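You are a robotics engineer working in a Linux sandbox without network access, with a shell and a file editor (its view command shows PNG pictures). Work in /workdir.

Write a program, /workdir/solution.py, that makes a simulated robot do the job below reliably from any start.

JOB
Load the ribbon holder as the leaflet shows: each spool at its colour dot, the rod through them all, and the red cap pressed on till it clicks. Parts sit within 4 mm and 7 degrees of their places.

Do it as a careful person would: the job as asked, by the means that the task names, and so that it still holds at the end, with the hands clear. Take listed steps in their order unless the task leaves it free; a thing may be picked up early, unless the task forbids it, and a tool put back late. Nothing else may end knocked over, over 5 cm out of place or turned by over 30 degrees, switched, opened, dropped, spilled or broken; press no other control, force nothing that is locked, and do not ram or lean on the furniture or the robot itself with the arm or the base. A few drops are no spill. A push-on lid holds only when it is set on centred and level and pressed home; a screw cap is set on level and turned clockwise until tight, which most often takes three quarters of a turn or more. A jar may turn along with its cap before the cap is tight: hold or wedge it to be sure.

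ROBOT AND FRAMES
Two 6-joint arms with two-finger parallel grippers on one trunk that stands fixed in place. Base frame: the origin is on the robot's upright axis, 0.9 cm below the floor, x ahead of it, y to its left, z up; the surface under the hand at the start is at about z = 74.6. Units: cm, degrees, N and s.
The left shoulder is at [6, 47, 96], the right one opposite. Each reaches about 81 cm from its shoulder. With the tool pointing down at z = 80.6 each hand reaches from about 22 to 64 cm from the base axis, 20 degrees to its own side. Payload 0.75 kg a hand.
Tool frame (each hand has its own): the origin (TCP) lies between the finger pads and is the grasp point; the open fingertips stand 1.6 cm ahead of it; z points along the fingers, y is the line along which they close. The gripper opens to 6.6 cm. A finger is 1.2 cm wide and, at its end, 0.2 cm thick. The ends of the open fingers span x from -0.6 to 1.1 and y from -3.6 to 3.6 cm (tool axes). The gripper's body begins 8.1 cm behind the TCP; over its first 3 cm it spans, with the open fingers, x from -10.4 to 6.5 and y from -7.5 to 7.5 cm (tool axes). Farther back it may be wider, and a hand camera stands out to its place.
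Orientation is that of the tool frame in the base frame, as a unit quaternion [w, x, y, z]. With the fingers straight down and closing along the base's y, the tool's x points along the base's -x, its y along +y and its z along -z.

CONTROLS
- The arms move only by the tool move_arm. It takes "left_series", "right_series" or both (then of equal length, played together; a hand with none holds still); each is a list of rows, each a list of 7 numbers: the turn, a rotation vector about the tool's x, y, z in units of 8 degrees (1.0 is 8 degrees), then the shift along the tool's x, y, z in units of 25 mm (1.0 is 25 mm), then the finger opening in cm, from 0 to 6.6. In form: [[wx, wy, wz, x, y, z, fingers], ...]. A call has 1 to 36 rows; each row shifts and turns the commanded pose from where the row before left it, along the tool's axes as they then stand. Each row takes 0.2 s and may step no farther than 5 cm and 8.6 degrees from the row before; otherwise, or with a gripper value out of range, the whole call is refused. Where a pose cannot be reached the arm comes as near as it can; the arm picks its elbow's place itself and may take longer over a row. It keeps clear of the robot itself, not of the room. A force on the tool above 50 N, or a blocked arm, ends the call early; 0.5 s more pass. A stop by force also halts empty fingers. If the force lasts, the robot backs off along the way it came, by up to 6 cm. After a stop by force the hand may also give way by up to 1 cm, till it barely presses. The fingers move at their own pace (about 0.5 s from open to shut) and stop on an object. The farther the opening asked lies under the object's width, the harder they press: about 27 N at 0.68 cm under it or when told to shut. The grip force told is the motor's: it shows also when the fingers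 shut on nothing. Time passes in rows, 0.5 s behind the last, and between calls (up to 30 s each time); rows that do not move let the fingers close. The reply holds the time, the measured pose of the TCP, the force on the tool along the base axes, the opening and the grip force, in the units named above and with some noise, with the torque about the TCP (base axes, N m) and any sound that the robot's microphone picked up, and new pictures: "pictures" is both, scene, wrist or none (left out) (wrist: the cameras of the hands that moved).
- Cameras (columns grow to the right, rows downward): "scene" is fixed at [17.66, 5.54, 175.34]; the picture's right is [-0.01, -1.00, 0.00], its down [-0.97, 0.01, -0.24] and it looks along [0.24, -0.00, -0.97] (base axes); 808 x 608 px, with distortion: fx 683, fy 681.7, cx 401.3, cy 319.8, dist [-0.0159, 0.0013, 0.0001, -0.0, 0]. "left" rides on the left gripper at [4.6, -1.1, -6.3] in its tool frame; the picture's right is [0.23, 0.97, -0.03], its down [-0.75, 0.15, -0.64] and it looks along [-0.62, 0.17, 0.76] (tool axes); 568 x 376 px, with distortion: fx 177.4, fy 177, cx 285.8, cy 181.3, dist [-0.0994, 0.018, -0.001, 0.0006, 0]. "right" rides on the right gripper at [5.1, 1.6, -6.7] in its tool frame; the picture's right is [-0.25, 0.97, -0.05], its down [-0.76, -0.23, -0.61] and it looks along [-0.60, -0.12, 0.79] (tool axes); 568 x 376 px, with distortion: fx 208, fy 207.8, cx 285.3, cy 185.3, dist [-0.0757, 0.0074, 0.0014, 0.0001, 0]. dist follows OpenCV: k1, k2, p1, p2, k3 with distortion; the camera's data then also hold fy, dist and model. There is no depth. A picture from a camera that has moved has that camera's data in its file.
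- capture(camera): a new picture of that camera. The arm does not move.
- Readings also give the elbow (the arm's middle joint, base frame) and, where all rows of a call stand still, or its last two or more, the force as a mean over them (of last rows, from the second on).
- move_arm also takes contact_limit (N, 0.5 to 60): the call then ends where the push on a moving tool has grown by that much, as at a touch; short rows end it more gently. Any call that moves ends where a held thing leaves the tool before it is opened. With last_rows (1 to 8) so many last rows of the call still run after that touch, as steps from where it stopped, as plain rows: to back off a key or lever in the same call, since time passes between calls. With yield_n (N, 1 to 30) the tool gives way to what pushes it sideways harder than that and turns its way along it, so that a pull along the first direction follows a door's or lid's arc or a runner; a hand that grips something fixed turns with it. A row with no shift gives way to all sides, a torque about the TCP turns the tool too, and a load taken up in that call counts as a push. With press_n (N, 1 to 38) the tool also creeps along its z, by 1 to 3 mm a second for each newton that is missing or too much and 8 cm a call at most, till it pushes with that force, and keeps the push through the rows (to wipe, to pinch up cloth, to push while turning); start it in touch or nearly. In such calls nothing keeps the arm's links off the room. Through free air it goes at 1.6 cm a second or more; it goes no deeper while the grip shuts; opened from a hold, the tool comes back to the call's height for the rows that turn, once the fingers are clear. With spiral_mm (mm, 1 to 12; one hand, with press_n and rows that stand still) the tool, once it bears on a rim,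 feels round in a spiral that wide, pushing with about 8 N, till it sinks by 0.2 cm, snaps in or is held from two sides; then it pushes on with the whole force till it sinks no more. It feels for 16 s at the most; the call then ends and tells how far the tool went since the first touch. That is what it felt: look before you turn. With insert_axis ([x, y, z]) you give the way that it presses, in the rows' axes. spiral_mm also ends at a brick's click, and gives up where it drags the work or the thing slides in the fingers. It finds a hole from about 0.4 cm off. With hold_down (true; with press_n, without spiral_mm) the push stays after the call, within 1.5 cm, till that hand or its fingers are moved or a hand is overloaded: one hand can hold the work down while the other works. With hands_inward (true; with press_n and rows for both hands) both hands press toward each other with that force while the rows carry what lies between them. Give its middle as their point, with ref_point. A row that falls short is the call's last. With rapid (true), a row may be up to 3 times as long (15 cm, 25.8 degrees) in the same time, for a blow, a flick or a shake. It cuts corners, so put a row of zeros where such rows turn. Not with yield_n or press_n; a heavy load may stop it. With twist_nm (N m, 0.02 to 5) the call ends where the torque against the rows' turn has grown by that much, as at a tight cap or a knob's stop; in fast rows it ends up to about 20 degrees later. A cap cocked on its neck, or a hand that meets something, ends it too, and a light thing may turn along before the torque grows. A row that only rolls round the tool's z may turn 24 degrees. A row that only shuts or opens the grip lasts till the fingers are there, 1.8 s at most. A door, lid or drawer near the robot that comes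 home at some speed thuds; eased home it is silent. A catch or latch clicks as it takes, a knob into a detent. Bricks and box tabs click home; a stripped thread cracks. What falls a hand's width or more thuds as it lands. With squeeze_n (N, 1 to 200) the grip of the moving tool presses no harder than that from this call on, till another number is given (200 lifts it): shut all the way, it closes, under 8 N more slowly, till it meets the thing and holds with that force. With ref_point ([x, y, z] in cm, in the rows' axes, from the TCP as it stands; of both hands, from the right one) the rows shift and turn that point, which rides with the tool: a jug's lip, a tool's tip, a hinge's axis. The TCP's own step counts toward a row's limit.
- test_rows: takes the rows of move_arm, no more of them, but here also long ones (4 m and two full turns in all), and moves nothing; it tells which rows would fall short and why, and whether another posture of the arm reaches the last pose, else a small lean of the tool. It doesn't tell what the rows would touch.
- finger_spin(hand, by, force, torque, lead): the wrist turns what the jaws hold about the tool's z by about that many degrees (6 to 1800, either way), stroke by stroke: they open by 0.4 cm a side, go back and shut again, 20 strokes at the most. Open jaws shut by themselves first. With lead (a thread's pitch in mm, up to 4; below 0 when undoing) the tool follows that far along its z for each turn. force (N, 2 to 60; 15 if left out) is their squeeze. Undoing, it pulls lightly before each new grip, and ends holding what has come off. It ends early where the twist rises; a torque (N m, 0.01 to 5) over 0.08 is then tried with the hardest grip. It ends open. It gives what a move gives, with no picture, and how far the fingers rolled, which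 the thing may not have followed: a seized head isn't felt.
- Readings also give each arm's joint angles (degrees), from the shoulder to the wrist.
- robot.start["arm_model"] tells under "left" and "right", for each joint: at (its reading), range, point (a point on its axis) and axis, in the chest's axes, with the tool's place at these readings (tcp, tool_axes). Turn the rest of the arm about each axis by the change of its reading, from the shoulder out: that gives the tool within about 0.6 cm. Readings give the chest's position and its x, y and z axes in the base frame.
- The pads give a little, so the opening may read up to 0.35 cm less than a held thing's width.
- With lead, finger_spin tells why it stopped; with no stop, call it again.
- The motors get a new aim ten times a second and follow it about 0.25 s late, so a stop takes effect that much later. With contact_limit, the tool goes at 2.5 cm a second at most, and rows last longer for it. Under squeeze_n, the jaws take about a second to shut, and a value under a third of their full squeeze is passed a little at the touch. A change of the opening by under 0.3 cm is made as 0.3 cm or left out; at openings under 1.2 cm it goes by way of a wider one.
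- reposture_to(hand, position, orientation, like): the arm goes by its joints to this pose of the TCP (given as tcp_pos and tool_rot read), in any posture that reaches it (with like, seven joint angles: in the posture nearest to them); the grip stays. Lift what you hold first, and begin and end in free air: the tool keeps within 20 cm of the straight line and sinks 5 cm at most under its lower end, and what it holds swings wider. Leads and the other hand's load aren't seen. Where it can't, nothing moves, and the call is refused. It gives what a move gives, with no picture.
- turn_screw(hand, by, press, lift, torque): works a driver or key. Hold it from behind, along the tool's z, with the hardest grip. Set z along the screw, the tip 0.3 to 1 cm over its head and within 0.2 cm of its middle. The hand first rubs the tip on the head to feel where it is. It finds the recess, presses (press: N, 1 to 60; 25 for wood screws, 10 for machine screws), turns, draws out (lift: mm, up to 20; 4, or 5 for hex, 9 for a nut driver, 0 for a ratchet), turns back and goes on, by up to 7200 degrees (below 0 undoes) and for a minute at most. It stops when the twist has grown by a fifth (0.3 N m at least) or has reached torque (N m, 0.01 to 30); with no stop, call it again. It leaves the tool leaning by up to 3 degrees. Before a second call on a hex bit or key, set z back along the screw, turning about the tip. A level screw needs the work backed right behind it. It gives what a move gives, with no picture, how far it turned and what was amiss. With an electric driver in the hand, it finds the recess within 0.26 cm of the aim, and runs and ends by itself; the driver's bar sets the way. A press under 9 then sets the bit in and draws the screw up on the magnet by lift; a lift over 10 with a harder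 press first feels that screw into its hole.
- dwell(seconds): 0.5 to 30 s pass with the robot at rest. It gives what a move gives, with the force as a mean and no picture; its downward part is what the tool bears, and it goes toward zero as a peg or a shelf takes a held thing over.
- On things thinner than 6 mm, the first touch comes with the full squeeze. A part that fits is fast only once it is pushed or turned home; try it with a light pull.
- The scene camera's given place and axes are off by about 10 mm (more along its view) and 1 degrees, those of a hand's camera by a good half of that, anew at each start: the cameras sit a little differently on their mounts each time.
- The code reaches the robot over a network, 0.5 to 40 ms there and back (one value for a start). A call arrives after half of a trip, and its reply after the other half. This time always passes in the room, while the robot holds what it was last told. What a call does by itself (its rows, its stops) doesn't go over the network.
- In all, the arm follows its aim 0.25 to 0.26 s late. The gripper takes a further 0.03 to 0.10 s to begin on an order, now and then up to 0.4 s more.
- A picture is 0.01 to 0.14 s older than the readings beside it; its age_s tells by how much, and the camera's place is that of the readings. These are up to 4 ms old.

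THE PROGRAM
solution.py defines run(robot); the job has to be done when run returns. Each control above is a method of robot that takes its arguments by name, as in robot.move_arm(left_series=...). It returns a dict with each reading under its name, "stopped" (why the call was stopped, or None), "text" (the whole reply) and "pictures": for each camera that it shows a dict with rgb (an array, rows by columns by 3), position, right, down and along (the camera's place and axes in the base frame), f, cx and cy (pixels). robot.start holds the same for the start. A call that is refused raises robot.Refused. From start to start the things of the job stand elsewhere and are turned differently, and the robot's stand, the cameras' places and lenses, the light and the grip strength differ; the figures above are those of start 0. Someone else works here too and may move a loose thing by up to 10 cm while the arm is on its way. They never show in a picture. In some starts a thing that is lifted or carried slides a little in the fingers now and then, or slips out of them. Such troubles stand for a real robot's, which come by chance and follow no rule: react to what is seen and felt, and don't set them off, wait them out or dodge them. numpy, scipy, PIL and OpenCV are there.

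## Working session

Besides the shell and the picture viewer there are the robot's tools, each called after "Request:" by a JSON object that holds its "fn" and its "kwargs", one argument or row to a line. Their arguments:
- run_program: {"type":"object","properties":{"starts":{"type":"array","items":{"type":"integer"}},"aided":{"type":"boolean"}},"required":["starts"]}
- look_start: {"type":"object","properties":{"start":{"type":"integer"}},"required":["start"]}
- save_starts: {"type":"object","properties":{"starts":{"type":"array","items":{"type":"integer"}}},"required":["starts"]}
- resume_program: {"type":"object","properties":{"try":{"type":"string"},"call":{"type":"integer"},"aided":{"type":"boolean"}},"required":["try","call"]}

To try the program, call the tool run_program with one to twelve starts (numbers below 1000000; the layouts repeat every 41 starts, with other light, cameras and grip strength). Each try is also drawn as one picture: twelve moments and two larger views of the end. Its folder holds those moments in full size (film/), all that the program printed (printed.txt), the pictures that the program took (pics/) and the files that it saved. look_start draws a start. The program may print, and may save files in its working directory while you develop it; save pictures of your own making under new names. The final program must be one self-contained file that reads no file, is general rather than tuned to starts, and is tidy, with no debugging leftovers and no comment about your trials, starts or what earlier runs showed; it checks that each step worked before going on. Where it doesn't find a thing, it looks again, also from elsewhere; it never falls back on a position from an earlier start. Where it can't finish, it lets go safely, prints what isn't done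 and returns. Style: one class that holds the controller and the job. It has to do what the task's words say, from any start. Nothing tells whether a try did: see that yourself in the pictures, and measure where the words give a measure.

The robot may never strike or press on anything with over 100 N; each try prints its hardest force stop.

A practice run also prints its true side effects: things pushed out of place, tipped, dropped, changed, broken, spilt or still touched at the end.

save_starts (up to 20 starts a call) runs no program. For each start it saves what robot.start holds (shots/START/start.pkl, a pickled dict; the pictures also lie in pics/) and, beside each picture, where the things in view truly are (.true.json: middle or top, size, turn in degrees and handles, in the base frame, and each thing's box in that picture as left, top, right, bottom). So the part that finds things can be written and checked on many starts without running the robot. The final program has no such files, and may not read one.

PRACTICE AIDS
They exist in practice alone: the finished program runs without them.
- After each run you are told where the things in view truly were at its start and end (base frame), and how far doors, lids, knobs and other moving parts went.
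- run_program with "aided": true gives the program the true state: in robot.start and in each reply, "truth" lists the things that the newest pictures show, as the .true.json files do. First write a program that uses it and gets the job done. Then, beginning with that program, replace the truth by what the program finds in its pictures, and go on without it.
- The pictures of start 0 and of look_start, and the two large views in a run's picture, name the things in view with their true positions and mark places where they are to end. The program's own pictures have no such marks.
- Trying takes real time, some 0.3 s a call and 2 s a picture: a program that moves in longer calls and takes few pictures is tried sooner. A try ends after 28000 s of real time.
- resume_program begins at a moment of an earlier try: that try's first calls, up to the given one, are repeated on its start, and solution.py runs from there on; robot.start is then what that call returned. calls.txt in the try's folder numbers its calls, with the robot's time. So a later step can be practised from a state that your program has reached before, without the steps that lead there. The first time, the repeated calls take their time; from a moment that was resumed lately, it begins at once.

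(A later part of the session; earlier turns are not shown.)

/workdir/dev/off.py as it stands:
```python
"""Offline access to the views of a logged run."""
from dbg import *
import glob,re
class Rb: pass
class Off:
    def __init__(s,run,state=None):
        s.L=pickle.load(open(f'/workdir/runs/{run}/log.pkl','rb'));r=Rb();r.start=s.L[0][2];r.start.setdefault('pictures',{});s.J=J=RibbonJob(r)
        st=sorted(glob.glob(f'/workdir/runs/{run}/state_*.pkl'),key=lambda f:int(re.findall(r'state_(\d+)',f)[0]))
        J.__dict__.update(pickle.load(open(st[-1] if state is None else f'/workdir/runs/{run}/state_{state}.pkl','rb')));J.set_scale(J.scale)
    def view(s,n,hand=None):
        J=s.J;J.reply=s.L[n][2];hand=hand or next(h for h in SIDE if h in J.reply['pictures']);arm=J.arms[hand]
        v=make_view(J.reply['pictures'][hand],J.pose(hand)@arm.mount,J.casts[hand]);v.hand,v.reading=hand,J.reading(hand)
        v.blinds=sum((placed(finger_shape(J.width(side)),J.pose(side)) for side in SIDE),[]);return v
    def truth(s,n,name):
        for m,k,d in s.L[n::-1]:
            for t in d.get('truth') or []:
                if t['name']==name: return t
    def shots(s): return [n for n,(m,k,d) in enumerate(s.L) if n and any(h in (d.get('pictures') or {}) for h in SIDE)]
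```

```bash
cd /workdir && cat dev/p5_ctrl.py dev/p6_look.py
```

```text
# ---------------------------------------------------------------- grips

def grip(place, heading, lean, width, between):
    """A way to hold a part: the tool's pose on it, with that place at `between` in the tool's frame."""
    return SimpleNamespace(pose=tool(place, heading, lean) @ shift(-np.array(between)), width=width)


def best_rating(*holds):
    """The best rating that one hand and grip has in all of these tables of holds."""
    return max((min(table[key][0] for table in holds) for key in set.intersection(*map(set, holds))), default=-1)


BETWEEN_PADS = np.array([0, 1, 0, 1, 0, 1])  # the turn and the shifts that shut fingers leave free
SPOOL_GRIPS = {hand: grip(-0.55 * side * X, 90 + 90 * side, -45, 2 * SPOOL_RADIUS, (0.3, 0, 0.6)) for hand, side in SIDE.items()}
KNOB_GRIP = grip(0 * X, 180, -35, 2 * KNOB_RADIUS, (0.4, 0, 1))
CAP_GRIP = grip(0 * X, 0, -35, 2 * CAP_RADIUS, (0.4, 0, 1))
END_GRIPS = [grip(0 * X, heading, 0, 2 * CAP_HALF, (0.35, 0, 0.75)) for heading in (90, -90)]  # between the posts of its rest
DIVIDER_GRIPS = [grip((way * PITCH / 2 * np.sign(lean - 1), 0, 1.6), 90 - 90 * way, lean, 2 * DIVIDER_SIDE, (0.4, 0, 1.35))
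                 for way, lean in product((1, -1), (-35, -20, 0, 15))]
WALL_GRIPS = [grip((end * (WALL_IN + WALL_OUT) / 2, 0, 4.8), heading, lean, WALL_OUT - WALL_IN, (0.3, 0, 0.3))
              for end, heading, lean in product((1, -1), (90, -90), (-48, -25, 10, 35))]
# Grips for laying a part elsewhere, and how it lies on the board with its middle at the origin.
MOVING_GRIPS = {
    HOLDER: DIVIDER_GRIPS + WALL_GRIPS,
    ROD: [grip(4.6 * X, heading, lean, 2 * ROD_RADIUS, (0.4, 0, 1)) for heading in (0, 180) for lean in (-30, 0, 25)],
    CAP: END_GRIPS + [grip(0 * X, heading, -45, 2 * CAP_RADIUS, (0.4, 0, 1)) for heading in (0, 180)],
    **dict.fromkeys(COLOURS, [grip(0.4 * way * X, 90 - 90 * way, lean, 2 * SPOOL_RADIUS, (0.3, 0, 0.6))
                              for way in (1, -1) for lean in (-45, -85, -120)])}
LYING = {HOLDER: np.eye(4), ROD: shift((KNOB_HALF - ROD_LENGTH / 2, 0, KNOB_RADIUS)) @ turn(2.4 * Y), CAP: shift((CAP_RADIUS + 0.1) * Z),
         **{colour: aimed(SPOOL_HALF * Z, Z, X) for colour in COLOURS}}

# ---------------------------------------------------------------- the job

# How far each joint's command leads its reading after a move down and after a move up its range.
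JOINT_LAG = np.array([[-0.3, -1.2, -0.25, -0.6, -0.9, -0.5], [0.3, 0.15, 0.7, 0.6, 0.0, 0.5]])
ATTEMPTS = 12
TRUNK = box((-30, -62, 70), (17, 62, 83.5)).solids
WALLS = joined(*(box((-30, 62 * side, 0), (120, 99 * side, 200)) for side in (1, -1))).solids  # they may stand right beside the trunk


class RibbonJob:
    def __init__(self, robot):
        self.robot = robot
        self.reply = robot.start
        self.casts = {camera: board_hue(picture['rgb']) for camera, picture in robot.start['pictures'].items()}
        self.arms = {hand: SimpleNamespace(command=self.reading(hand), aim=self.reading(hand), opening=OPEN, offset=np.zeros(6),
                                           lag=JOINT_LAG.copy(), way=np.full(6, 0.5), mount=None, gaze=None, load=None, grip=None, source=None)
                     for hand in SIDE}
        self.scale = np.ones(3)
        self.board = None
        self.leaflet = []
        self.order = ()
        self.shapes = {}
        self.poses = {}
        self.fitted = set()
        self.snags = []
        self.clicked = False

    # ------------------------------------------------------------ motion

    def reading(self, hand):
        pose = shift(self.reply[hand + '_tcp_pos'])
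        pose[:3, :3] = Rotation.from_quat(np.roll(self.reply[hand + '_tool_rot'], -1)).as_matrix()
        return pose

    def corrected(self, hand, reading):
        return pose_of_joints(hand, joints_of_pose(hand, reading) + self.arms[hand].offset)

    def pose(self, hand):
        return self.corrected(hand, self.reading(hand))

    def width(self, hand):
        return self.reply[hand + '_gripper_width']

    def rows(self, hand, poses, onward):
        """Rows that take a hand through these poses.  Each joint is led by its lag in the way that it moves or, onward, last moved."""
        arm, rows = self.arms[hand], []
        for pose in poses:
            joints = joints_of_pose(hand, pose)
            if not onward:
                arm.way = np.clip(arm.way + (joints - joints_of_pose(hand, arm.aim)) / 0.05, 0, 1)
            command = pose_of_joints(hand, joints - arm.offset + arm.lag[0] + arm.way * (arm.lag[1] - arm.lag[0]))
            for between in line(arm.command, command, 4.5, 8.4):
                rows.append([*map(float, step_between(arm.command, between) / np.repeat([8, 2.5], 3)), float(arm.opening)])
                arm.command = between
            arm.aim = pose
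        return rows

    def play(self, series, **options):
        """Plays rows of one hand or both, listening for the cap's click."""
        self.reply = self.robot.move_arm(**{hand + '_series': rows for hand, rows in series.items()}, **options)
        self.clicked |= any(sound in str(self.reply.get('heard')) for sound in ('snap', 'click'))
        if self.reply['stopped'] or 'out of reach' in self.reply['text']:
            for hand in series:
                arm = self.arms[hand]
                arm.command, arm.aim, arm.lag = self.reading(hand), self.pose(hand), JOINT_LAG.copy()
            raise RuntimeError(self.reply['stopped'] or 'a move fell short')

    def follow(self, paths, onward=False):
        """Moves the hands along their paths, together."""
        series = {hand: self.rows(hand, poses, onward) for hand, poses in paths.items()}
        count = max(map(len, series.values()))
        for hand, rows in series.items():
            rows += [still(self.arms[hand].opening)] * (count - len(rows))
        for first in range(0, count, 36):
            self.play({hand: rows[first:first + 36] for hand, rows in series.items()})

    def slide(self, hand, goal, pace=1.0, onward=False):
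        self.follow({hand: line(self.arms[hand].aim, goal, pace, 5 * pace)}, onward)

    def learn_lag(self, hand, goal, share=1.0, most=2):
        """Adds to the joints' lags by how much they have missed a goal."""
        miss = joints_of_pose(hand, goal) - joints_of_pose(hand, self.pose(hand))
        self.arms[hand].lag = np.clip(self.arms[hand].lag + share * miss, JOINT_LAG - most, JOINT_LAG + most)

    def relax(self, *hands):
        """Ends the push of these hands where they stand."""
        for hand in hands:
            self.arms[hand].lag, self.arms[hand].way = JOINT_LAG.copy(), np.full(6, 0.5)
        self.follow({hand: [self.pose(hand)] for hand in hands}, onward=True)

    def check_free(self, hand, slack):
        if length((self.pose(hand) - self.arms[hand].aim)[:3, 3]) > slack:
            self.relax(hand)
            raise RuntimeError(f'something is in the way of the {hand} hand')

    def settle(self, hand, goal, back, tolerance=0.08, tries=3):
        """Brings a hand to a goal in free air, by runs from `back` that take up the friction of every joint.

        The tolerance is one figure, or one for each of the holder's axes.
        """
        joints = joints_of_pose(hand, goal)
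        run = joints - joints_of_pose(hand, shift(back) @ goal)
        run += np.where(run < 0, -1, 1) * np.maximum([0.1, 0.1, 0.1, 0.3, 0.3, 0.5] - abs(run), 0)
        for count in range(tries):
            self.follow({hand: [pose_of_joints(hand, joints - part * run) for part in (1, 1, 0.6, 0.3, 0.1, 0)]})
            self.check_free(hand, 1.5)
            self.learn_lag(hand, goal, 0.5 if count else 0.8)
            miss = (self.pose(hand) - goal)[:3, 3] @ self.poses[HOLDER][:3, :3]
            if length(miss / tolerance) < 1 and length(step_between(goal, self.pose(hand))[:3]) < 0.8:
                break

    def open_to(self, hand, opening, pace=0.5):
        arm = self.arms[hand]
        openings = np.linspace(arm.opening, opening, int(np.clip(abs(opening - arm.opening) / pace, 1, 30)) + 1)
        arm.opening = opening
        self.play({hand: list(map(still, [*openings[1:], opening]))})

    def hand_balls(self, hand, opening):
        """Balls (place in the tool's frame, radius) that stand for a hand, its camera and its load."""
        arm, half = self.arms[hand], opening / 2
        half_hand = np.array([[0.1, half + 0.15, 1.4, 0.2], [0.75, half + 0.15, 1.4, 0.2], [0.3, half + 0.4, 0, 0.6],
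                              [0.2, half + 0.9, -1.8, 1.1], [0, half + 1.7, -4.5, 2], [2.3, 6.5, -9.2, 1.3], [-2.3, 6.5, -9.2, 1.3],
                              [0, 2.5, -11, 3.6], [-8.9, 1, -11.3, 2.1], [0, 0, -15, 4], [0, 0, -20, 4]])
        balls = [half_hand, half_hand * [1, -1, 1, 1], [*carry(arm.mount, -Z), 1.3]]
        if arm.load is not None:
            edges = self.shapes[arm.load].edges[::12]
            balls.append(np.c_[carry(arm.grip, edges[:, :3]), edges[:, 9]])
        return np.vstack(balls)

    def clearance(self, hand, pose, solids, opening=OPEN):
        balls = self.hand_balls(hand, opening)
        return (distance(solids, carry(pose, balls[:, :3])) - balls[:, 3]).min()

    def room(self, hand, pose, solids, opening=OPEN):
        """A hand's clearance from some solids, and from where the robot, by its readings, holds it back from the trunk."""
        reading = pose_of_joints(hand, joints_of_pose(hand, pose) - self.arms[hand].offset)
        return min(self.clearance(hand, pose, solids, opening), self.clearance(hand, reading, TRUNK, opening) - 1.2)

    def solids(self, *without):
        """The trunk, the walls, the leaflet and the parts that were seen, but for those named and those in the hands."""
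        without += tuple(arm.load for arm in self.arms.values())
        parts = [placed(self.shapes[name], pose) for name, pose in self.poses.items() if name not in without]
        return sum(parts, TRUNK + WALLS + self.leaflet)

    def lifted(self, hand, pose):
        """The pose moved up until the hand clears all parts, and toward the robot until it clears the leaflet."""
        if self.board is None:
            return pose
        balls, level = self.hand_balls(hand, OPEN), self.board[2, 3] + (5.8 if self.arms[hand].load == HOLDER else 8.5)
        pose = shift(max(0, level - (carry(pose, balls[:, :3])[:, 2] - balls[:, 3]).min()) * Z) @ pose
        pose = shift(-1.2 * max(0, 2 - self.clearance(hand, pose, self.leaflet)) * self.board[:3, 1]) @ pose
        while self.room(hand, pose, TRUNK) < 1.5:
            pose = shift(Z) @ pose
        return pose

    def route(self, hand, goal):
        start = self.arms[hand].aim
        first, last = (joints_of_pose(hand, self.lifted(hand, pose)) for pose in (start, goal))
        count = int(length((last - first) / [3.5, 3.5, 4.5, 9, 7, 9])) + 1
        across = [self.lifted(hand, pose_of_joints(hand, joints)) for joints in np.linspace(first, last, count + 1)]
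        return line(start, across[0], 2.5, 8) + across[1:] + line(across[-1], goal, 2, 8)

    def travel(self, hand, goal):
        self.park(*(other for other in SIDE if other != hand))
        self.follow({hand: self.route(hand, goal)})
        self.learn_lag(hand, goal)

    def park(self, *hands):
        """Takes those of these hands that are empty out of the way."""
        goals = {hand: tool((32, 42 * SIDE[hand], 103), 45 * SIDE[hand], 0) for hand in hands if self.arms[hand].load is None}
        paths = {hand: self.route(hand, goal) for hand, goal in goals.items() if length(step_between(goal, self.arms[hand].aim)) > 1}
        if paths:
            self.follow(paths)

    # ------------------------------------------------------------ looking

    def picture(self, hand):
        self.play({hand: [still(self.arms[hand].opening)]}, pictures='wrist')
        return self.reply['pictures'][hand]

    def look(self, hand):
        view = make_view(self.picture(hand), self.pose(hand) @ self.arms[hand].mount, self.casts[hand])
        view.hand, view.reading = hand, self.reading(hand)
        view.blinds = sum((placed(finger_shape(self.width(side)), self.pose(side)) for side in SIDE), [])
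        return view

    def overview(self):
        picture = self.robot.capture(camera='scene')['pictures']['scene']
        return make_view(picture, camera_pose(picture), self.casts['scene'])

    def viewpoint(self, hand, place, reach, heading, lean=-30, roll=0):
        """A pose, as near to these angles as the arm allows, that has a place in the gaze of a hand's camera."""
        spot, solids = self.arms[hand].mount[:3, 3] + reach * self.arms[hand].gaze, self.solids()
        for change in sorted(grid((8, 3, 2), 1) * [15, 10, 12], key=lambda change: length(change * [0.5, 1, 1])):
            pose = tool(place, *(change + [heading, lean, roll])) @ shift(-spot)
            if angle(pose[:3, 2], -Z) < 62 and leeway(hand, pose) > 6 and self.clearance(hand, pose, solids) > 2.5:
                return pose
        return None

    def look_at(self, hand, place, reach, *angles):
        pose = self.viewpoint(hand, place, reach, *(angles or [90 * SIDE[hand]]))
        if pose is None:
            return None
        self.arms[hand].opening = OPEN
        self.travel(hand, pose)
        return self.look(hand)

    def middle(self, name, pose=None):
        inside = (ROD_LENGTH / 2 - KNOB_HALF) * X * (name == ROD)
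        return carry(self.poses[name] if pose is None else pose, inside * self.scale)

    def whereabouts(self):
        """The poses of the parts, with those in the hands where the hands have them."""
        return {**self.poses, **{arm.load: self.pose(hand) @ arm.grip for hand, arm in self.arms.items() if arm.load is not None}}

    def screens(self, name):
        """The other parts, which may hide this one."""
        return sum((placed(self.shapes[other], pose) for other, pose in self.whereabouts().items() if other != name), [])

    def dots_shown(self, view, holder):
        """How much more the view shows the dots than bare wood, where they would be at this pose of the holder."""
        points = carry(holder, np.array([dot_place(slot) for slot in range(5)]) * self.scale)
        pixels = project(view, points)
        seen = in_sight(view, points + 0.1 * Z, placed(self.shapes[HOLDER], holder))
        return (likeness(view, np.array(self.order), pixels) - likeness(view, WOOD, pixels)) @ seen

    def spot(self, view, name):
        """First guesses at a part's pose from anywhere in a view, but not from the leaflet's pictures."""
        floor, form = self.board[2, 3], self.shapes[name]
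        if name == HOLDER:
            return [max((pose, pose @ turn(180 * Z)), key=lambda pose: self.dots_shown(view, pose))
                    for pose in spot_holder(view, form, [floor])]
        if name == ROD:
            guesses = spot_rod(view, form, floor + 1.6)
        elif name == CAP:
            guesses = spot_drum(view, form, floor + 1.4, CAP_SLANTS)
        else:
            guesses = spot_ring(view, name, floor + SPOOL_HALF) + spot_drum(view, form, floor + SPOOL_RADIUS, SPOOL_SLANTS)
        taken, leaflet = self.screens(name) + TRUNK + WALLS, placed(LEAFLET, self.board)
        guesses = [guess for guess in guesses if distance(taken, guess[:3, 3]) > 0 and distance(leaflet, guess[:3, 3]) > -3]
        if name in COLOURS:
            perches = [self.seat(name) @ shift((0, across, 1.2)) for across in (-1.5, 1.5, 0)]
            return [perch for perch in perches if checks_shown(view, perch) > 0.15] + guesses
        if self.fitted:
            half = THREADED[name] / 2 * self.poses[HOLDER][:3, 0]
            guesses.append(search(view, form, shift(half) @ self.seat(name), np.linspace(-half, half, 80), taken)[0])
        return guesses

    def measure(self, view, name, guess, slack=0.6, rise=0.5):
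        """Fits a part that lies near a guess, and notes its pose.  Tells whether it is there.

        `rise` is how far the rod's height may be off: a view that misses one of its ends tells little of that.
        """
        form, solids = self.shapes[name], self.screens(name)
        spread = {HOLDER: [0.5, 0.5, 5, 1, 1, 0.3], ROD: [0.01, 1, 5, 1, 1, rise], CAP: [0.01, 1, 6, 1, 1, 0.5]}.get(name, [0.01, 6, 6, 1, 1, 1])
        start, _ = search(view, form, guess, grid((slack, slack, min(slack, 0.6)), slack / 6), solids)
        found = fit([view], form, guess, np.array(spread), solids, start=start)
        plain = name == CAP and coloured(view, carry(found.pose, grid((0.5, 0.5, 0.5), 0.25)), RED) > 0.6
        if found.share < (0.25 if plain else 0.55) or found.count < {HOLDER: 24, CAP: 14, ROD: 12}.get(name, 20):
            return False
        self.poses[name] = found.pose
        return True

    def confirm(self, hand, name, slack):
        """A part's pose as a hand sees it now; it has to be near where it was.  What hangs in the holder goes with it."""
        guide = HOLDER if self.threaded(name) else name
        relative = inverse(self.poses[guide]) @ self.poses[name]
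        if not self.measure(self.look(hand), guide, self.poses[guide], slack, 0.1):
            raise RuntimeError(f'the {title(guide)} is not where it was')
        self.poses[name] = self.poses[guide] @ relative
        return self.poses[name]

    def see(self, view, name):
        """Notes a part's pose if it is anywhere in a view.  Where a part lies, the leaflet is not."""
        if not (name in self.poses and self.measure(view, name, self.poses[name])
                or any(self.measure(view, name, guess) for guess in self.spot(view, name))):
            return False
        for planes, _ in self.leaflet:
            gaps = planes @ self.poses[name][:, 3]
            planes[gaps.argmax(), 3] += max(0, SPOOL_RADIUS + 1.6 - gaps.max())
        return True

    def study_cap(self):
        """Finds out from slanted views which way the cap's hole points."""
        place = np.r_[self.middle(CAP)[:2], self.board[2, 3] + 1.4]
        stations = [('left', 90, -58), ('left', -30, 25), ('right', 30, 25), ('right', -90, -58)]
        views = list(filter(None, (self.look_at(hand, place, 16, *angles) for hand, *angles in stations)))
        choices = [[match_cap(view, self.shapes[CAP], shift(place) @ slant, self.screens(CAP)) for view in views] for slant in CAP_SLANTS]
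        matches = max(choices, key=lambda matches: sum(score for score, _ in matches))
        if sum(self.measure(view, CAP, pose) for view, (_, pose) in zip(views, matches)) < 2:
            raise RuntimeError('the cap is not seen clearly')

    def find(self, name):
        """Looks for a part: where it was last, where the scene camera shows it, then all over the table.  Gives the view."""
        def places():
            if name in self.poses:
                yield self.middle(name), 20
            self.park(*SIDE)
            for guess in self.spot(self.overview(), name):
                yield self.middle(name, guess), 22
            for x, y in product((0, -20, -40, 20, 40), (-6, 12)):
                yield carry(self.board, (x, y, 0)), 28

        for place, reach in places():
            place[2] = self.board[2, 3] + 2
            views = (self.look_at(hand, place, reach) for hand in sorted(SIDE, key=lambda hand: length(place - shoulder(hand))))
            view = next(filter(None, views), None)
            if view and self.see(view, name):
                if name == CAP and not self.threaded(CAP):
                    self.study_cap()
                return view
        self.poses.pop(name, None)
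        self.fitted.discard(name)
        raise RuntimeError(f'the {title(name)} is nowhere to be seen')
```

```bash
cd /workdir && cat dev/p8_grip.py dev/p4_spot.py && cat tmp/land.py tmp/ctx.sh && cat tmp/stub.py && cat dev/final.sh
```

```text
    # ------------------------------------------------------------ picking up and putting down

    def holds(self, name, pose, hands, grips):
        """For each hand and grip that can hold a part at a pose: a rating, and the tool's pose at the best turn round the part."""
        if name != HOLDER:
            pose = aimed(pose[:3, 3], pose[:3, 0], Z if abs(pose[2, 0]) < 0.95 else X)
        solids, found = self.solids(name), {}
        for hand, (index, way), spin in product(hands, enumerate(grips), range(0, 1 if name == HOLDER else 360, 10)):
            hold = pose @ turn(spin * X) @ way.pose
            if angle(hold[:3, 2], -Z) > 50 or abs(hold[2, 1]) > 0.52:
                continue
            path = [hold @ shift(-back * Z) for back in (0, 3, 6)]
            ease = min(leeway(hand, step) for step in [*path, shift(8 * Z) @ hold])
            if ease > 1:
                room = min(self.room(hand, step, solids, min(way.width + 1.6, OPEN)) for step in path)
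                rating = min(ease / 8, room + 0.3, 1) + min(ease, 30) / 60 + min(room, 2) / 4 - 4 * abs(hold[2, 1]) - 1 - hold[2, 2]
                rating -= sum(length(step_between(snag, hold) / np.repeat([35, 2.5], 3)) < 1 for snag in self.snags) / 2
                if room > -0.3 and rating > found.get((hand, index), [-np.inf])[0]:
                    found[hand, index] = rating, hold
        return found

    def pick(self, hand, name, way, hold):
        """Takes a part by a grip, at about the given pose of the tool, looking twice on the way."""
        arm, width = self.arms[hand], way.width * self.scale[1]
        self.poses[name], narrow = hold @ inverse(way.pose), min(width + 1.6, OPEN)
        arm.opening = OPEN if self.room(hand, hold @ shift(-3 * Z), self.solids(name)) > 0.4 else narrow
        self.travel(hand, hold @ shift(-6 * Z))
        hold = self.confirm(hand, name, 1.5) @ way.pose
        self.slide(hand, hold @ shift(-4.5 * Z))
        self.settle(hand, hold @ shift(-3 * Z), -1.5 * hold[:3, 2], 0.15)
        hold = self.confirm(hand, name, 0.4) @ way.pose
        arm.opening = narrow
        self.snags.append(hold)  # a hold that fails stays on this list, and others are preferred to it
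        for back in (1.5, 0):
            self.slide(hand, hold @ shift(-back * Z), 0.5)
            self.check_free(hand, 0.9)
        self.open_to(hand, max(width - 1.2, 0), 0.4)
        if not width - 0.5 < self.width(hand) < width + 0.3:
            raise RuntimeError(f'the fingers did not get the {title(name)}')
        self.snags.pop()
        miss = step_between(self.pose(hand), hold) * BETWEEN_PADS
        arm.load, arm.grip, arm.source = name, stepped(np.eye(4), miss) @ inverse(way.pose), hold

    def release(self, hand):
        """Opens the fingers and draws them back."""
        arm = self.arms[hand]
        if arm.load is not None:
            self.poses[arm.load] = self.pose(hand) @ arm.grip
        arm.load = arm.source = None
        self.open_to(hand, min(self.width(hand) + 1.6, OPEN), 0.31)
        self.slide(hand, shift(3 * Z) @ arm.aim @ shift(-2 * Z))

    def put_down(self, hand, hold):
        self.slide(hand, shift(3 * Z) @ self.arms[hand].aim)
        self.travel(hand, shift(2 * Z) @ hold)
        self.slide(hand, shift(-0.25 * Z) @ hold, 0.4)
        self.relax(hand)
        self.release(hand)

    def in_way(self, name, pose):
        """The other parts that lie too near for a part to be laid at a pose."""
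        points = carry(pose, self.shapes[name].edges[::3, :3])
        return [other for other in self.poses if other != name and length(self.middle(other) - self.middle(name, pose)) < 20
                and distance(placed(self.shapes[other], self.poses[other]), points).min() < 1.6]

    def places(self, name, headings):
        """Poses in which a part can lie on the board, clear of the rests of rod and cap; the nearest first."""
        poses, (off_rests, off_edges) = [], {HOLDER: (0.9, 1), ROD: (4.5, 5.5), CAP: (4.5, 5.5)}.get(name, (2.5, 1))
        for place, heading in product(grid((24, 12, 0), 1.25), headings):
            pose = shift(carry(self.board, place)) @ turn(heading * Z) @ LYING[name]
            points = carry(inverse(self.board) @ pose, self.shapes[name].edges[::5, :3])
            if abs(points[:, 1]).max() < 16 - off_edges and distance(RESTS.solids, points).min() > off_rests:
                poses.append(pose)
        return sorted(poses, key=lambda pose: length(self.middle(name, pose) - self.middle(name)))

    def relocate(self, name, goals, worth, grips=None):
        """Moves a part to the first of some poses that is free, well in reach and of good worth, or else to the best."""
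        grips, best, move = grips or MOVING_GRIPS[name], -1, None
        here = self.holds(name, self.poses[name], SIDE, grips)
        allowance = max(0, 1.11 - best_rating(here))
        for goal in goals:
            if best >= 1.1 or not here:
                break
            value = -1 if self.in_way(name, goal) else worth(goal)
            there = self.holds(name, goal, SIDE, grips) if value > best else {}
            for key in sorted(here.keys() & there.keys()):
                rating = min(value, here[key][0] + allowance, there[key][0])
                if rating > best:
                    best, move = rating, (*key, here[key][1], there[key][1])
        if move is None:
            raise RuntimeError(f'the {title(name)} is out of reach')
        hand, index, start, end = move
        self.pick(hand, name, grips[index], start)
        self.put_down(hand, end)

    def lay_ready(self, name, hands, grips, moving_grips=None):
        """Lays a part where one of the hands can take it by one of the grips; the cap may roll a little from there."""
        def worth(pose):
            return min(best_rating(self.holds(name, shift(roll * X) @ pose, hands, grips)) for roll in ((-2, 2) if name == CAP else [0]))

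        self.relocate(name, self.places(name, [-90]), worth, moving_grips)
        self.find(name)

    def fetch(self, name, hands, grips):
        """Takes a part that has been found by one of the grips, in one of the hands.  Gives the hand."""
        if best_rating(self.holds(name, self.poses[name], hands, grips)) < 0:
            self.lay_ready(name, hands, grips)
        holds = self.holds(name, self.poses[name], hands, grips)
        if not holds:
            raise RuntimeError(f'the {title(name)} cannot be gripped')
        hand, index = max(holds, key=lambda key: holds[key][0])
        self.pick(hand, name, grips[index], holds[hand, index][1])
        return hand

# ---------------------------------------------------------------- first guesses, from plan views of the table

CELL = 0.25
GROUND = (grid((40, 75, 0), CELL) + 50 * X).reshape(round(80 / CELL) + 1, -1, 3)
SPOOL_SLANTS = [turn(heading * Z) @ turn(pitch * Y)
                for heading, pitch in [(0, -90), *product(range(0, 360, 30), (-60, -30)), *product(range(0, 180, 15), [0])]]
CAP_SLANTS = [turn(90 * Y), turn(-90 * Y), *(turn(heading * Z) for heading in range(0, 360, 15))]


def plan_view(view, height):
    """The paint of each cell of a level plane as the view shows it; -1 where it is hidden."""
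    points = GROUND + height * Z
    pixels = project(view, points)
    return np.where(in_sight(view, points), np.argmax([sample(paint, pixels) for paint in view.paints], 0), -1)


def ring(inner, outer):
    radius = length(grid((outer, outer), CELL))
    return ((radius >= inner) & (radius <= outer)).astype(np.uint8).reshape(round(np.sqrt(len(radius))), -1)


def cover(mask, inner, outer):
    """The share of a ring round each cell that a mask covers."""
    return cv2.filter2D(mask.astype(np.float32), -1, ring(inner, outer) / ring(inner, outer).sum())


def cleaned(mask, gap, speck):
    closed = cv2.morphologyEx(mask.astype(np.uint8), cv2.MORPH_CLOSE, ring(0, gap))
    return cv2.morphologyEx(closed, cv2.MORPH_OPEN, ring(0, speck))


def patches(mask, plan):
    """The rectangles round a mask's patches, largest first, and how much of what borders each is the board."""
    found = []
    for contour in sorted(cv2.findContours(mask, cv2.RETR_EXTERNAL, cv2.CHAIN_APPROX_NONE)[0], key=cv2.contourArea)[:-13:-1]:
        corners = cv2.boxPoints(cv2.minAreaRect(GROUND[contour[:, 0, 1], contour[:, 0, 0], :2].astype(np.float32)))
        short, long = sorted(np.diff(corners[:3], axis=0), key=length)
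        inside = cv2.drawContours(np.zeros_like(mask), [contour], 0, 1, -1)
        border = plan[(cv2.dilate(inside, ring(0, 1.5)) > cv2.dilate(inside, ring(0, 0.5))) & (plan >= 0)]
        found.append(SimpleNamespace(place=np.r_[corners.mean(0), 0], heading=bearing(long), long=length(long),
                                     short=length(short), on_board=(border == BOARD).sum() / max(len(border), 1)))
    return found


def best_search(view, form, guesses, shifts):
    return max((search(view, form, guess, shifts) for guess in guesses), key=lambda result: result[1])[0]


def spot_holder(view, form, heights):
    """Likely poses of the holder, with its foot at one of these heights."""
    eye, level = view.pose[:3, 3], np.mean(heights)
    plan, found = plan_view(view, level + 2), []
    for patch in patches(cleaned((plan >= 0) & (plan != BOARD), 0.25, 2), plan) + patches(cleaned(plan == WOOD, 0.75, 1.25), plan):
        if 9 < patch.long < 30 and patch.short < 18 and patch.on_board > 0.5:
            place = patch.place + level * Z
            depths = np.outer((np.array(heights) - level) / (level - eye[2]), place - eye)
            guesses = [shift(place) @ turn((patch.heading + twist) * Z) for twist in range(-15, 16, 5)]
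            found.append(best_search(view, form, guesses, (depths[:, None] + grid((1.6, 1.6, 0), 0.4)).reshape(-1, 3)))
    return found


def spot_ring(view, colour, height):
    """The likely pose of a spool that lies flat: a white ring on a disc of its colour."""
    plan = plan_view(view, height + SPOOL_HALF)
    score = cover(plan == colour, 1.8, 2.4) * (cover(plan == WHITE, 1.05, 1.5) - cover(plan == WHITE, 0, 0.6))
    return [aimed(GROUND.reshape(-1, 3)[score.argmax()] + height * Z, Z, X)] if score.max() > 0.2 else []


def spot_drum(view, form, height, slants):
    """Likely poses of a spool or the cap, in one of these slants, at patches of its colour and size."""
    plan, size = plan_view(view, height), 2 * length(form.edges[:, :3]).max()
    found = [patch for patch in patches(cleaned(plan == form.solids[0][1], 0.5, 0.25), plan)
             if patch.short > 1.2 and 0.6 * size < patch.long < 1.6 * size]
    return [best_search(view, form, shift(patch.place + height * Z) @ slants, grid((1, 1, 0), 0.25) * size / 5)
            for patch in sorted(found, key=lambda patch: -patch.on_board)[:2]]


def checks_shown(view, spool):
    """How strongly a view shows the ribbon's checks where a spool at this pose has them."""
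    facing = aimed(spool[:3, 3], spool[:3, 0], view.pose[:3, 3] - spool[:3, 3])
    band = carry(facing, SPOOL_RADIUS * spokes(120)[18:42] + grid((0.6, 0, 0), 0.1)[:, None])
    changes = length(np.diff(np.log(sample(view.light, project(view, band)) + 0.02), axis=1))
    return np.percentile(np.median(changes, 1), 25)


def hole_shown(view, cap):
    """Over 0 if the view shows a dark hole where the cap has one at this pose, and under 0 if it shows a plain face."""
    rings = -CAP_HALF * X + np.array([0.05, 0.2, 0.7])[:, None, None] * spokes(12)
    brightness = sample(view.brightness, project(view, carry(cap, rings)))
    facing = np.clip(4 * unit(cap[:3, 3] - view.pose[:3, 3]) @ cap[:3, 0] - 1.2, 0, 1)
    return facing * np.clip(np.percentile(brightness[2], 25) - brightness[:2].min() - 0.13, -0.15, 0.15)


def match_cap(view, form, guess, solids):
    """How well a view shows the cap's outline and its hole near a guess, and the pose at which it does."""
    start, _ = search(view, form, guess, grid((1.4, 1.4, 0), 0.1), solids, 2)
    found = fit([view], form, start, np.array([0.01, 1, 4, 0.3, 0.3, 0.3]), solids, (4, 2))
    return found.share + 3 * hole_shown(view, found.pose), found.pose


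def spot_rod(view, form, height):
    plan, found = plan_view(view, height), []
    for patch in patches(cleaned(plan == WOOD, 0.25, 0), plan):
        if 14 < patch.long < 22 and 1.2 < patch.short < 6 and patch.on_board > 0.6:
            guesses = [shift(patch.place + height * Z) @ turn((patch.heading + way + twist) * Z) @ shift((KNOB_HALF - ROD_LENGTH / 2) * X)
                       for way in (0, 180) for twist in np.arange(-6, 7, 1.5)]
            found.append(best_search(view, form, guesses, grid((1.2, 1.2, 0), 0.2)))
    return found


import sys;sys.path.insert(0,'dev')
from off import *
from wrap import tname
E={}
for r in sorted(sum((glob.glob(f'runs/{a}*') for a in sys.argv[1:]),[])):
    try: txt=open(r+'/log.txt').read();L=pickle.load(open(r+'/log.pkl','rb'))
    except Exception: continue
    def tr(n,nm):
        for _,_,d in L[n::-1]:
            for t in d.get('truth') or []:
                if t['name']==nm: return t
    m=re.search(r"scale \[([\d.]+).*order (\[.*?\])",txt)
    if not m or not tr(len(L)-1,'ribbon holder'): continue
    sx=float(m[1]);order=eval(m[2])
    for blk in re.split(r'seat_spool\(',txt)[1:]:
        c=int(blk[0]);slot=order.index(COLOURS[c])
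        for m in re.finditer(r'lower_spool\((\w+),\(([-\d.]+),0,([\d.]+)\).*?(lower_spool -> \w+|RAISED)',blk,re.S):
            sl=re.findall(r'\[(\d+)\] slide.*?\.\.(\d+) miss \[(.*?)\]',m[0])
            if not sl: continue
            n=int(sl[0][0]);H=tr(n,'ribbon holder');S=tr(n,tname(c));ax=turn(H['yaw']*Z)[:3,0]
            e=np.subtract(S['centre'],H['centre'])@ax-(slot-2)*PITCH*sx-float(m[2])
            if float(m[3])<3: E.setdefault((COLOURS[c]),[]).append(e*SIDE[m[1]])
            if len(sl)>1: print(r[5:].replace('start',''),n,COLOURS[c],'slot',slot,m[1],'z',m[3],f'err {e:.2f}','slides',len(sl),'miss z',sl[0][2].split()[2],sl[-1][2].split()[2],'tilt',S['tilt'],tr(int(sl[-1][1]),tname(c))['tilt'],m[4][-5:])
for k,v in E.items(): print(k,len(v),np.round([np.mean(v),np.std(v)],2))
#!/bin/sh
# ctx.sh run pattern before after [nth]
f=runs/$(echo $1 | sed 's/_/_start/')/log.txt; n=$(grep -n "$2" $f | sed -n "${5:-1}p" | cut -d: -f1); sed -n "$((n-$3)),$((n+$4))p" $f | sed 's/^ *//; s/  */ /g; s/ribbon //; s/\[ /[/g' | cut -c1-200
import sys; sys.path.insert(0,'/workdir/dev')
import wrap
def run(robot):
    wrap.go(robot)
#!/bin/sh
cd /workdir && sh dev/build.sh && grep -v "print('PRESS'" dev/job.py > solution.py && python3 -c "import solution" && rm -rf __pycache__
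```

```bash
cd /workdir && cat dev/p1_geom.py dev/p2_shapes.py && ls && ls runs 2>/dev/null | tail -30
```

```text
"""Loads the ribbon holder: five spools at their dots, the rod through them, the cap on the rod.

Lengths are in cm and angles in degrees.  A pose is a 4 x 4 matrix in the base frame.  Every part has its
axis along its own x, which runs from the knob's end to the cap's end in the finished holder.
"""
from itertools import compress, permutations, product
from types import SimpleNamespace

import cv2
import numpy as np
from scipy import ndimage
from scipy.optimize import least_squares
from scipy.spatial import ConvexHull
from scipy.spatial.transform import Rotation

# ---------------------------------------------------------------- poses

X, Y, Z = np.eye(3)
inverse = np.linalg.inv


def length(vectors):
    return np.linalg.norm(vectors, axis=-1)


def unit(vectors):
    return vectors / np.maximum(length(vectors), 1e-9)[..., None]


def shift(vector):
    pose = np.eye(4)
    pose[:3, 3] = vector
    return pose


def turn(vector):
    pose = np.eye(4)
    pose[:3, :3] = cv2.Rodrigues(np.radians(vector))[0]
    return pose


def carry(pose, points):
    return np.asarray(points) @ pose[:3, :3].T + pose[:3, 3]


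def stepped(pose, step):
    """The pose after a step [turn, shift] along its own axes."""
    return pose @ shift(step[3:6]) @ turn(step[:3])


def step_between(first, second):
    change = inverse(first) @ second
    return np.r_[Rotation.from_matrix(change[:3, :3]).as_rotvec(degrees=True), change[:3, 3]]


def line(start, goal, pace, twist):
    """Poses from a start (left out) straight to a goal, at most `pace` cm and `twist` degrees apart."""
    step = step_between(start, goal)
    count = int(max(length(step[:3]) / twist, length(step[3:]) / pace)) + 1
    return [stepped(start, step * (k + 1) / count) for k in range(count)]


def bearing(vector):
    return np.degrees(np.arctan2(vector[1], vector[0]))


def angle(first, second):
    return np.degrees(np.arccos(np.clip(unit(first) @ unit(second), -1, 1)))


def aimed(place, axis, up=Z):
    """The pose at a place with its x along an axis and its z as near to `up` as can be."""
    pose = shift(place)
    across = unit(np.cross(up, axis))
    pose[:3, :3] = np.c_[unit(axis), across, np.cross(unit(axis), across)]
    return pose


def tool(place, heading, lean, roll=0):
    """A hand's pose.  A lean over 0 points the fingers toward the heading, with the camera's side down."""
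    return shift(place) @ turn(heading * Z) @ turn(roll * X) @ turn((180 - lean) * Y)


def grid(reach, spacing):
    return np.array(list(product(*[np.arange(-round(r / spacing), round(r / spacing) + 1) * spacing for r in reach])))


# ---------------------------------------------------------------- arms

SIDE = {'left': 1, 'right': -1}
UPPER_ARM, FOREARM, HAND, CRANK = 30.585, 30.0, 19.98, 11.23
JOINT_LOW = np.array([-168, -98, 22, -168, 14, -168])
JOINT_HIGH = np.array([168, 68, 170, 168, 120, 168])
OPEN = 6.6


def shoulder(hand):
    return np.array([6.0, 47.0 * SIDE[hand], 96.0])


def pose_of_joints(hand, joints):
    side = -SIDE[hand]
    elbow = shift(shoulder(hand)) @ turn(side * joints[0] * Z) @ turn((joints[1] + CRANK) * Y) @ shift(UPPER_ARM * Z)
    wrist = elbow @ turn((joints[2] - CRANK - 90) * Y) @ shift(FOREARM * X)
    wrist = wrist @ turn(side * joints[3] * X) @ turn(joints[4] * Y) @ turn(side * joints[5] * X)
    return wrist @ shift(HAND * X) @ turn(90 * Y)


def joints_of_pose(hand, pose):
    """The joint angles for a pose of the hand.  Beyond the arm's reach the elbow comes out nearly straight."""
    wrist = carry(pose, -HAND * Z) - shoulder(hand)
    span = min(length(wrist), UPPER_ARM + FOREARM - 0.2)
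    inner = np.degrees(np.arccos((UPPER_ARM ** 2 + FOREARM ** 2 - span ** 2) / (2 * UPPER_ARM * FOREARM)))
    slope = angle(wrist, Z) - np.degrees(np.arccos((UPPER_ARM ** 2 + span ** 2 - FOREARM ** 2) / (2 * UPPER_ARM * span)))
    rest = turn((inner - slope - 90) * Y) @ turn(-bearing(wrist) * Z) @ pose @ turn(-90 * Y)
    side = -SIDE[hand]
    return np.array([side * bearing(wrist), slope - CRANK, 180 - inner + CRANK,
                     side * bearing([-rest[2, 0], rest[1, 0]]), angle(rest[:3, 0], X),
                     side * bearing([rest[0, 2], rest[0, 1]])])


def still(opening):
    """A row that leaves the hand where it is."""
    return [0.0] * 6 + [float(opening)]


def leeway(hand, pose):
    """By how many degrees the joints stay inside their ranges at this pose."""
    joints = joints_of_pose(hand, pose)
    return min((joints - JOINT_LOW).min(), (JOINT_HIGH - joints).min())


# ---------------------------------------------------------------- shapes

RED, GREEN, BLUE, YELLOW, BLACK, WHITE, WOOD, BOARD = range(8)
COLOURS = {RED: 'red', GREEN: 'green', BLUE: 'blue', YELLOW: 'yellow', BLACK: 'black'}
HOLDER, ROD, CAP = 'holder', 'rod', 'cap'  # the spools go by their colours
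OUTLINE, PAINTED, RIDGE = range(3)

# Sizes of the parts at scale 1; the scales along and across their axes are measured.
BASE = np.array([7.61, 3.637, 1.032])
WALL_IN, WALL_OUT, WALL_SIDE, WALL_TOP = 6.087, 7.055, 2.316, 5.814
PITCH, DIVIDER_SIDE, DIVIDER_TOP = 2.481, 2.2, 2.44
DOT_Y, DOT_RADIUS, HOLE_Z, SEAT_Z = -2.942, 0.483, 3.92, 3.82
SPOOL_RADIUS, SPOOL_HALF, RING_RADIUS, BORE_RADIUS = 2.593, 1.06, 1.59, 0.957
ROD_LENGTH, ROD_RADIUS, KNOB_HALF, KNOB_RADIUS = 17.63, 0.375, 1.0, 1.059
CAP_HALF, CAP_RADIUS, CAP_DEPTH = 1.056, 1.059, 1.4
ROD_HOME = ROD_LENGTH - 2 * KNOB_HALF
THREADED = {ROD: -ROD_HOME, CAP: CAP_DEPTH}  # how far from its seat each of them first touches
FINGERTIP = 1.6
BASE_BEVEL, WALL_BEVEL = 0.13, 0.11


def title(name):
    return COLOURS[name] + ' spool' if name in COLOURS else name


def edge(points, face, other, paint, kind=OUTLINE, radius=0.0):
    """Samples of an edge between two faces, a row each: point, both normals, rounding, paint and kind."""
    return np.hstack([*np.broadcast_arrays(points, face, other), np.tile([radius, paint, kind], (len(points), 1))])


def spokes(count):
    angles = (np.arange(count) + 0.5) * 2 * np.pi / count
    return np.outer(np.cos(angles), Y) + np.outer(np.sin(angles), Z)


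def shape(edges=(), corners=(), paint=WOOD):
    """Edges to look for in a picture, and convex solids (planes, paint) that hide what lies behind them."""
    solids = [(np.unique(ConvexHull(points).equations.round(6), axis=0), paint) for points in corners]
    return SimpleNamespace(edges=np.vstack([np.empty((0, 12)), *edges]), solids=solids)


def joined(*shapes):
    return SimpleNamespace(edges=np.vstack([s.edges for s in shapes]), solids=sum((s.solids for s in shapes), []))


def box(low, high, counts=(0, 0, 0), radius=0.0, margin=0.25):
    middle, half = np.add(low, high) / 2, abs(np.subtract(high, low)) / 2
    edges = []
    for axis, first, second in product(range(3), (-1, 1), (-1, 1)):
        along, face, other = np.roll(np.eye(3), -axis, 0) * [[1], [first], [second]]
        line = np.outer(np.linspace(-1, 1, counts[axis]), along * (half - margin))
        edges.append(edge(middle + (face + other) * (half - radius) + line, face, other, WOOD, radius=radius))
    return shape(edges, [middle + (half - radius / 3) * list(product((-1, 1), repeat=3))])


def drum(start, end, radius, paint, roundings, around, along):
    axis = np.outer(np.linspace(start + roundings[0], end - roundings[1], along), X)
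    edges = [edge(axis, first * Y, second * Z, paint, radius=radius) for first, second in product((-1, 1), repeat=2)]
    corners = []
    for x, face, rounding in zip((start, end), (-X, X), roundings):
        rim = x * X + radius * spokes(around)
        edges.append(edge(rim - rounding * (face + spokes(around)), face, spokes(around), paint, radius=rounding))
        corners.append(x * X + radius * spokes(20) - rounding / 3 * (face + spokes(20)))
    return shape(edges, [np.vstack(corners)], paint)


def scaled(form, scale):
    return SimpleNamespace(edges=form.edges * np.r_[scale, np.ones(6), scale[1], 1, 1],
                           solids=[(planes / np.r_[scale, 1], paint) for planes, paint in form.solids])


def dot_place(slot):
    return np.array([(slot - 2) * PITCH, DOT_Y, BASE[2]])


def holder_shape(order=()):
    parts = [box(BASE * [-1, -1, 0], BASE, (46, 20, 0), BASE_BEVEL, 0.6), box((-WALL_IN, -DIVIDER_SIDE, 0), (WALL_IN, DIVIDER_SIDE, 1.6))]
    for end in (-1, 1):
        parts.append(box((end * WALL_IN, -WALL_SIDE, 0.8), (end * WALL_OUT, WALL_SIDE, WALL_TOP), (3, 20, 14), WALL_BEVEL))
    for x in np.arange(-1.5, 2) * PITCH:
        parts.append(box((x - 0.1, -DIVIDER_SIDE, 0), (x + 0.1, DIVIDER_SIDE, DIVIDER_TOP - 0.05)))
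        parts.append(shape([edge(np.linspace([x, -1.9, DIVIDER_TOP], [x, 1.9, DIVIDER_TOP], 12), Z, X, WOOD, RIDGE)]))
    flat = np.roll(spokes(12), -1, 1)
    parts.append(shape([edge(dot_place(slot) + DOT_RADIUS * flat, Z, flat, colour, PAINTED) for slot, colour in enumerate(order)]))
    return joined(*parts)


def spool_shape(colour):
    """A spool with the white rings on its faces; a ring's nearer half shows even at a grazing angle."""
    rings = []
    for face in (X, -X):
        rings.append(edge(SPOOL_HALF * face + RING_RADIUS * spokes(48), unit(face + 0.25 * spokes(48)), -spokes(48), colour, PAINTED))
        rings.append(edge(SPOOL_HALF * face + RING_RADIUS * spokes(24), face, spokes(24), WHITE, PAINTED))
        rings.append(edge(SPOOL_HALF * face + BORE_RADIUS * spokes(16), face, -spokes(16), WHITE, PAINTED))
    return joined(drum(-SPOOL_HALF, SPOOL_HALF, SPOOL_RADIUS, colour, (0.03, 0.03), 72, 0), shape(rings))


def finger_shape(opening):
    """Both fingers, in the tool's frame: the edges that the hand's camera sees, and a generous hull."""
    lines = [([-0.05, 0, 1.6], [0.7, 0, 1.6], Z, -Y), ([-0.276, 0.03, 1.2], [-1.2, 0.284, -1.4], -X, -Y),
             ([0.935, 0.358, 1.2], [1.463, 1.463, -1.4], X, Y)]
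    hull = [[-0.2, -0.1, 1.7], [1.0, -0.1, 1.7], [1.05, 0.25, 1.7], [-2.9, 0.5, -6.2], [2.0, 0.45, -6.2],
            [2.7, 3.5, -6.2], [-2.9, 3.5, -6.2]]
    edges, corners = [], []
    for mirror in ([1, 1, 1], [1, -1, 1]):
        for start, end, *faces in lines:
            along = unit(np.subtract(end, start))
            faces = [unit(face - along * (face @ along)) * mirror for face in faces]
            edges.append(edge((np.linspace(start, end, 14) + opening / 2 * Y) * mirror, *faces, BLACK))
        corners.append((hull + opening / 2 * Y) * mirror)
    return shape(edges, corners, BLACK)


SHADE = 0.04  # round parts darken toward their outline, so they look this much smaller
ROD_SHAPE = joined(drum(-KNOB_HALF, KNOB_HALF - SHADE, KNOB_RADIUS - 1.5 * SHADE, WOOD, (0.3, 0.3), 36, 12),
                   drum(0, ROD_LENGTH - KNOB_HALF, ROD_RADIUS - SHADE, WOOD, (0.1, 0.3), 10, 48))
CAP_SHAPE = drum(SHADE - CAP_HALF, CAP_HALF - SHADE, CAP_RADIUS - SHADE, RED, (0.1, 0.4), 36, 14)
# The room that the leaflet and the rests of rod and cap may take, in the board's frame.
LEAFLET = shape([], [[[x, y, z] for x in (-24, 24) for y, z in ((11, -10), (29.5, 27), (38, 27), (38, -10))]], WHITE)
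RESTS = joined(box((-25, -12.5, -1), (-8.5, -8.5, 9)), box((6.5, -13.5, -1), (9.7, -8.5, 9)))
RESTING = {ROD: np.array([-17.1, -10.15, 2.1]), CAP: np.array([8.3, -10.6, 1.6])}


dev
pics
runs
shots
solution.py
start0
tmp
015_start26
015_start9
016_start28
016_start30
016_start33
016_start34
016_start38
016_start54
017_start100
017_start101
017_start102
017_start103
017_start45
017_start46
017_start55
018_start101
018_start104
018_start105
018_start106
018_start107
018_start46
018_start55
019_start106
020_start106
020_start108
020_start109
020_start110
020_start147
020_start86
020_start97
```

```bash
cd /workdir && export OMP_NUM_THREADS=1 && python3 tmp/land.py 016 018 020; grep -n "lower_spool" runs/020_start108/log.txt | head -20
```

```text
016_28 237 yellow slot 3 left z 1.70 err -0.04 slides 7 miss z 1.15 0.34 tilt 89 91  True
016_38 196 black slot 3 right z 1.70 err -0.05 slides 8 miss z 1.09 0.44 tilt 89 91  True
018_104 143 green slot 2 right z 1.70 err -0.10 slides 8 miss z 1.16 0.27 tilt 90 107  True
018_104 180 blue slot 1 left z 1.70 err -0.06 slides 9 miss z 1.11 0.57 tilt 90 91  True
018_105 204 blue slot 3 left z 1.70 err 0.02 slides 2 miss z 0.84 0.25 tilt 90 90  True
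018_46 145 yellow slot 2 right z 1.70 err -0.10 slides 9 miss z 1.06 0.4 tilt 90 92  True
020_108 140 blue slot 2 right z 1.70 err -0.20 slides 10 miss z 1.17 0.55 tilt 89 108  True
020_108 327 yellow slot 1 right z 1.70 err -0.10 slides 10 miss z 1.16 0.47 tilt 89 96  True
020_108 364 green slot 3 left z 1.70 err 0.21 slides 8 miss z 0.87 0.3 tilt 91 93  True
020_110 195 yellow slot 3 left z 1.70 err -0.02 slides 3 miss z 0.99 0.56 tilt 90 86  True
red 19 [0.08 0.06]
black 18 [0.04 0.05]
blue 18 [0.06 0.07]
green 18 [0.05 0.08]
yellow 16 [0.06 0.06]
200:        [78] lower_spool(right,(0.50,0,5.80),(0.50,0,3.70))
206:        lower_spool -> True
207:        [82] lower_spool(right,(0.40,0,2.70),(-0.60,0,0.10))
213:        lower_spool -> True
257:        [105] lower_spool(left,(-0.50,0,5.80),(-0.50,0,3.70))
263:        lower_spool -> True
264:        [110] lower_spool(left,(-0.40,0,2.70),(0.60,0,0.10))
270:        lower_spool -> True
313:        [133] lower_spool(right,(0.00,0,5.80),(0.00,0,3.70))
319:        lower_spool -> True
320:        [138] lower_spool(right,(0.00,0,1.70),(-0.00,0,0.10))
337:        lower_spool -> True
606:        [295] lower_spool(left,(0.00,0,5.80),(0.00,0,3.70))
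612:        lower_spool -> True
613:        [299] lower_spool(left,(0.00,0,1.70),(-0.00,0,0.10))
619:        lower_spool -> True
662:        [322] lower_spool(right,(0.00,0,5.80),(0.00,0,3.70))
668:        lower_spool -> True
669:        [325] lower_spool(right,(0.00,0,1.70),(-0.00,0,0.10))
689:        lower_spool -> True
```

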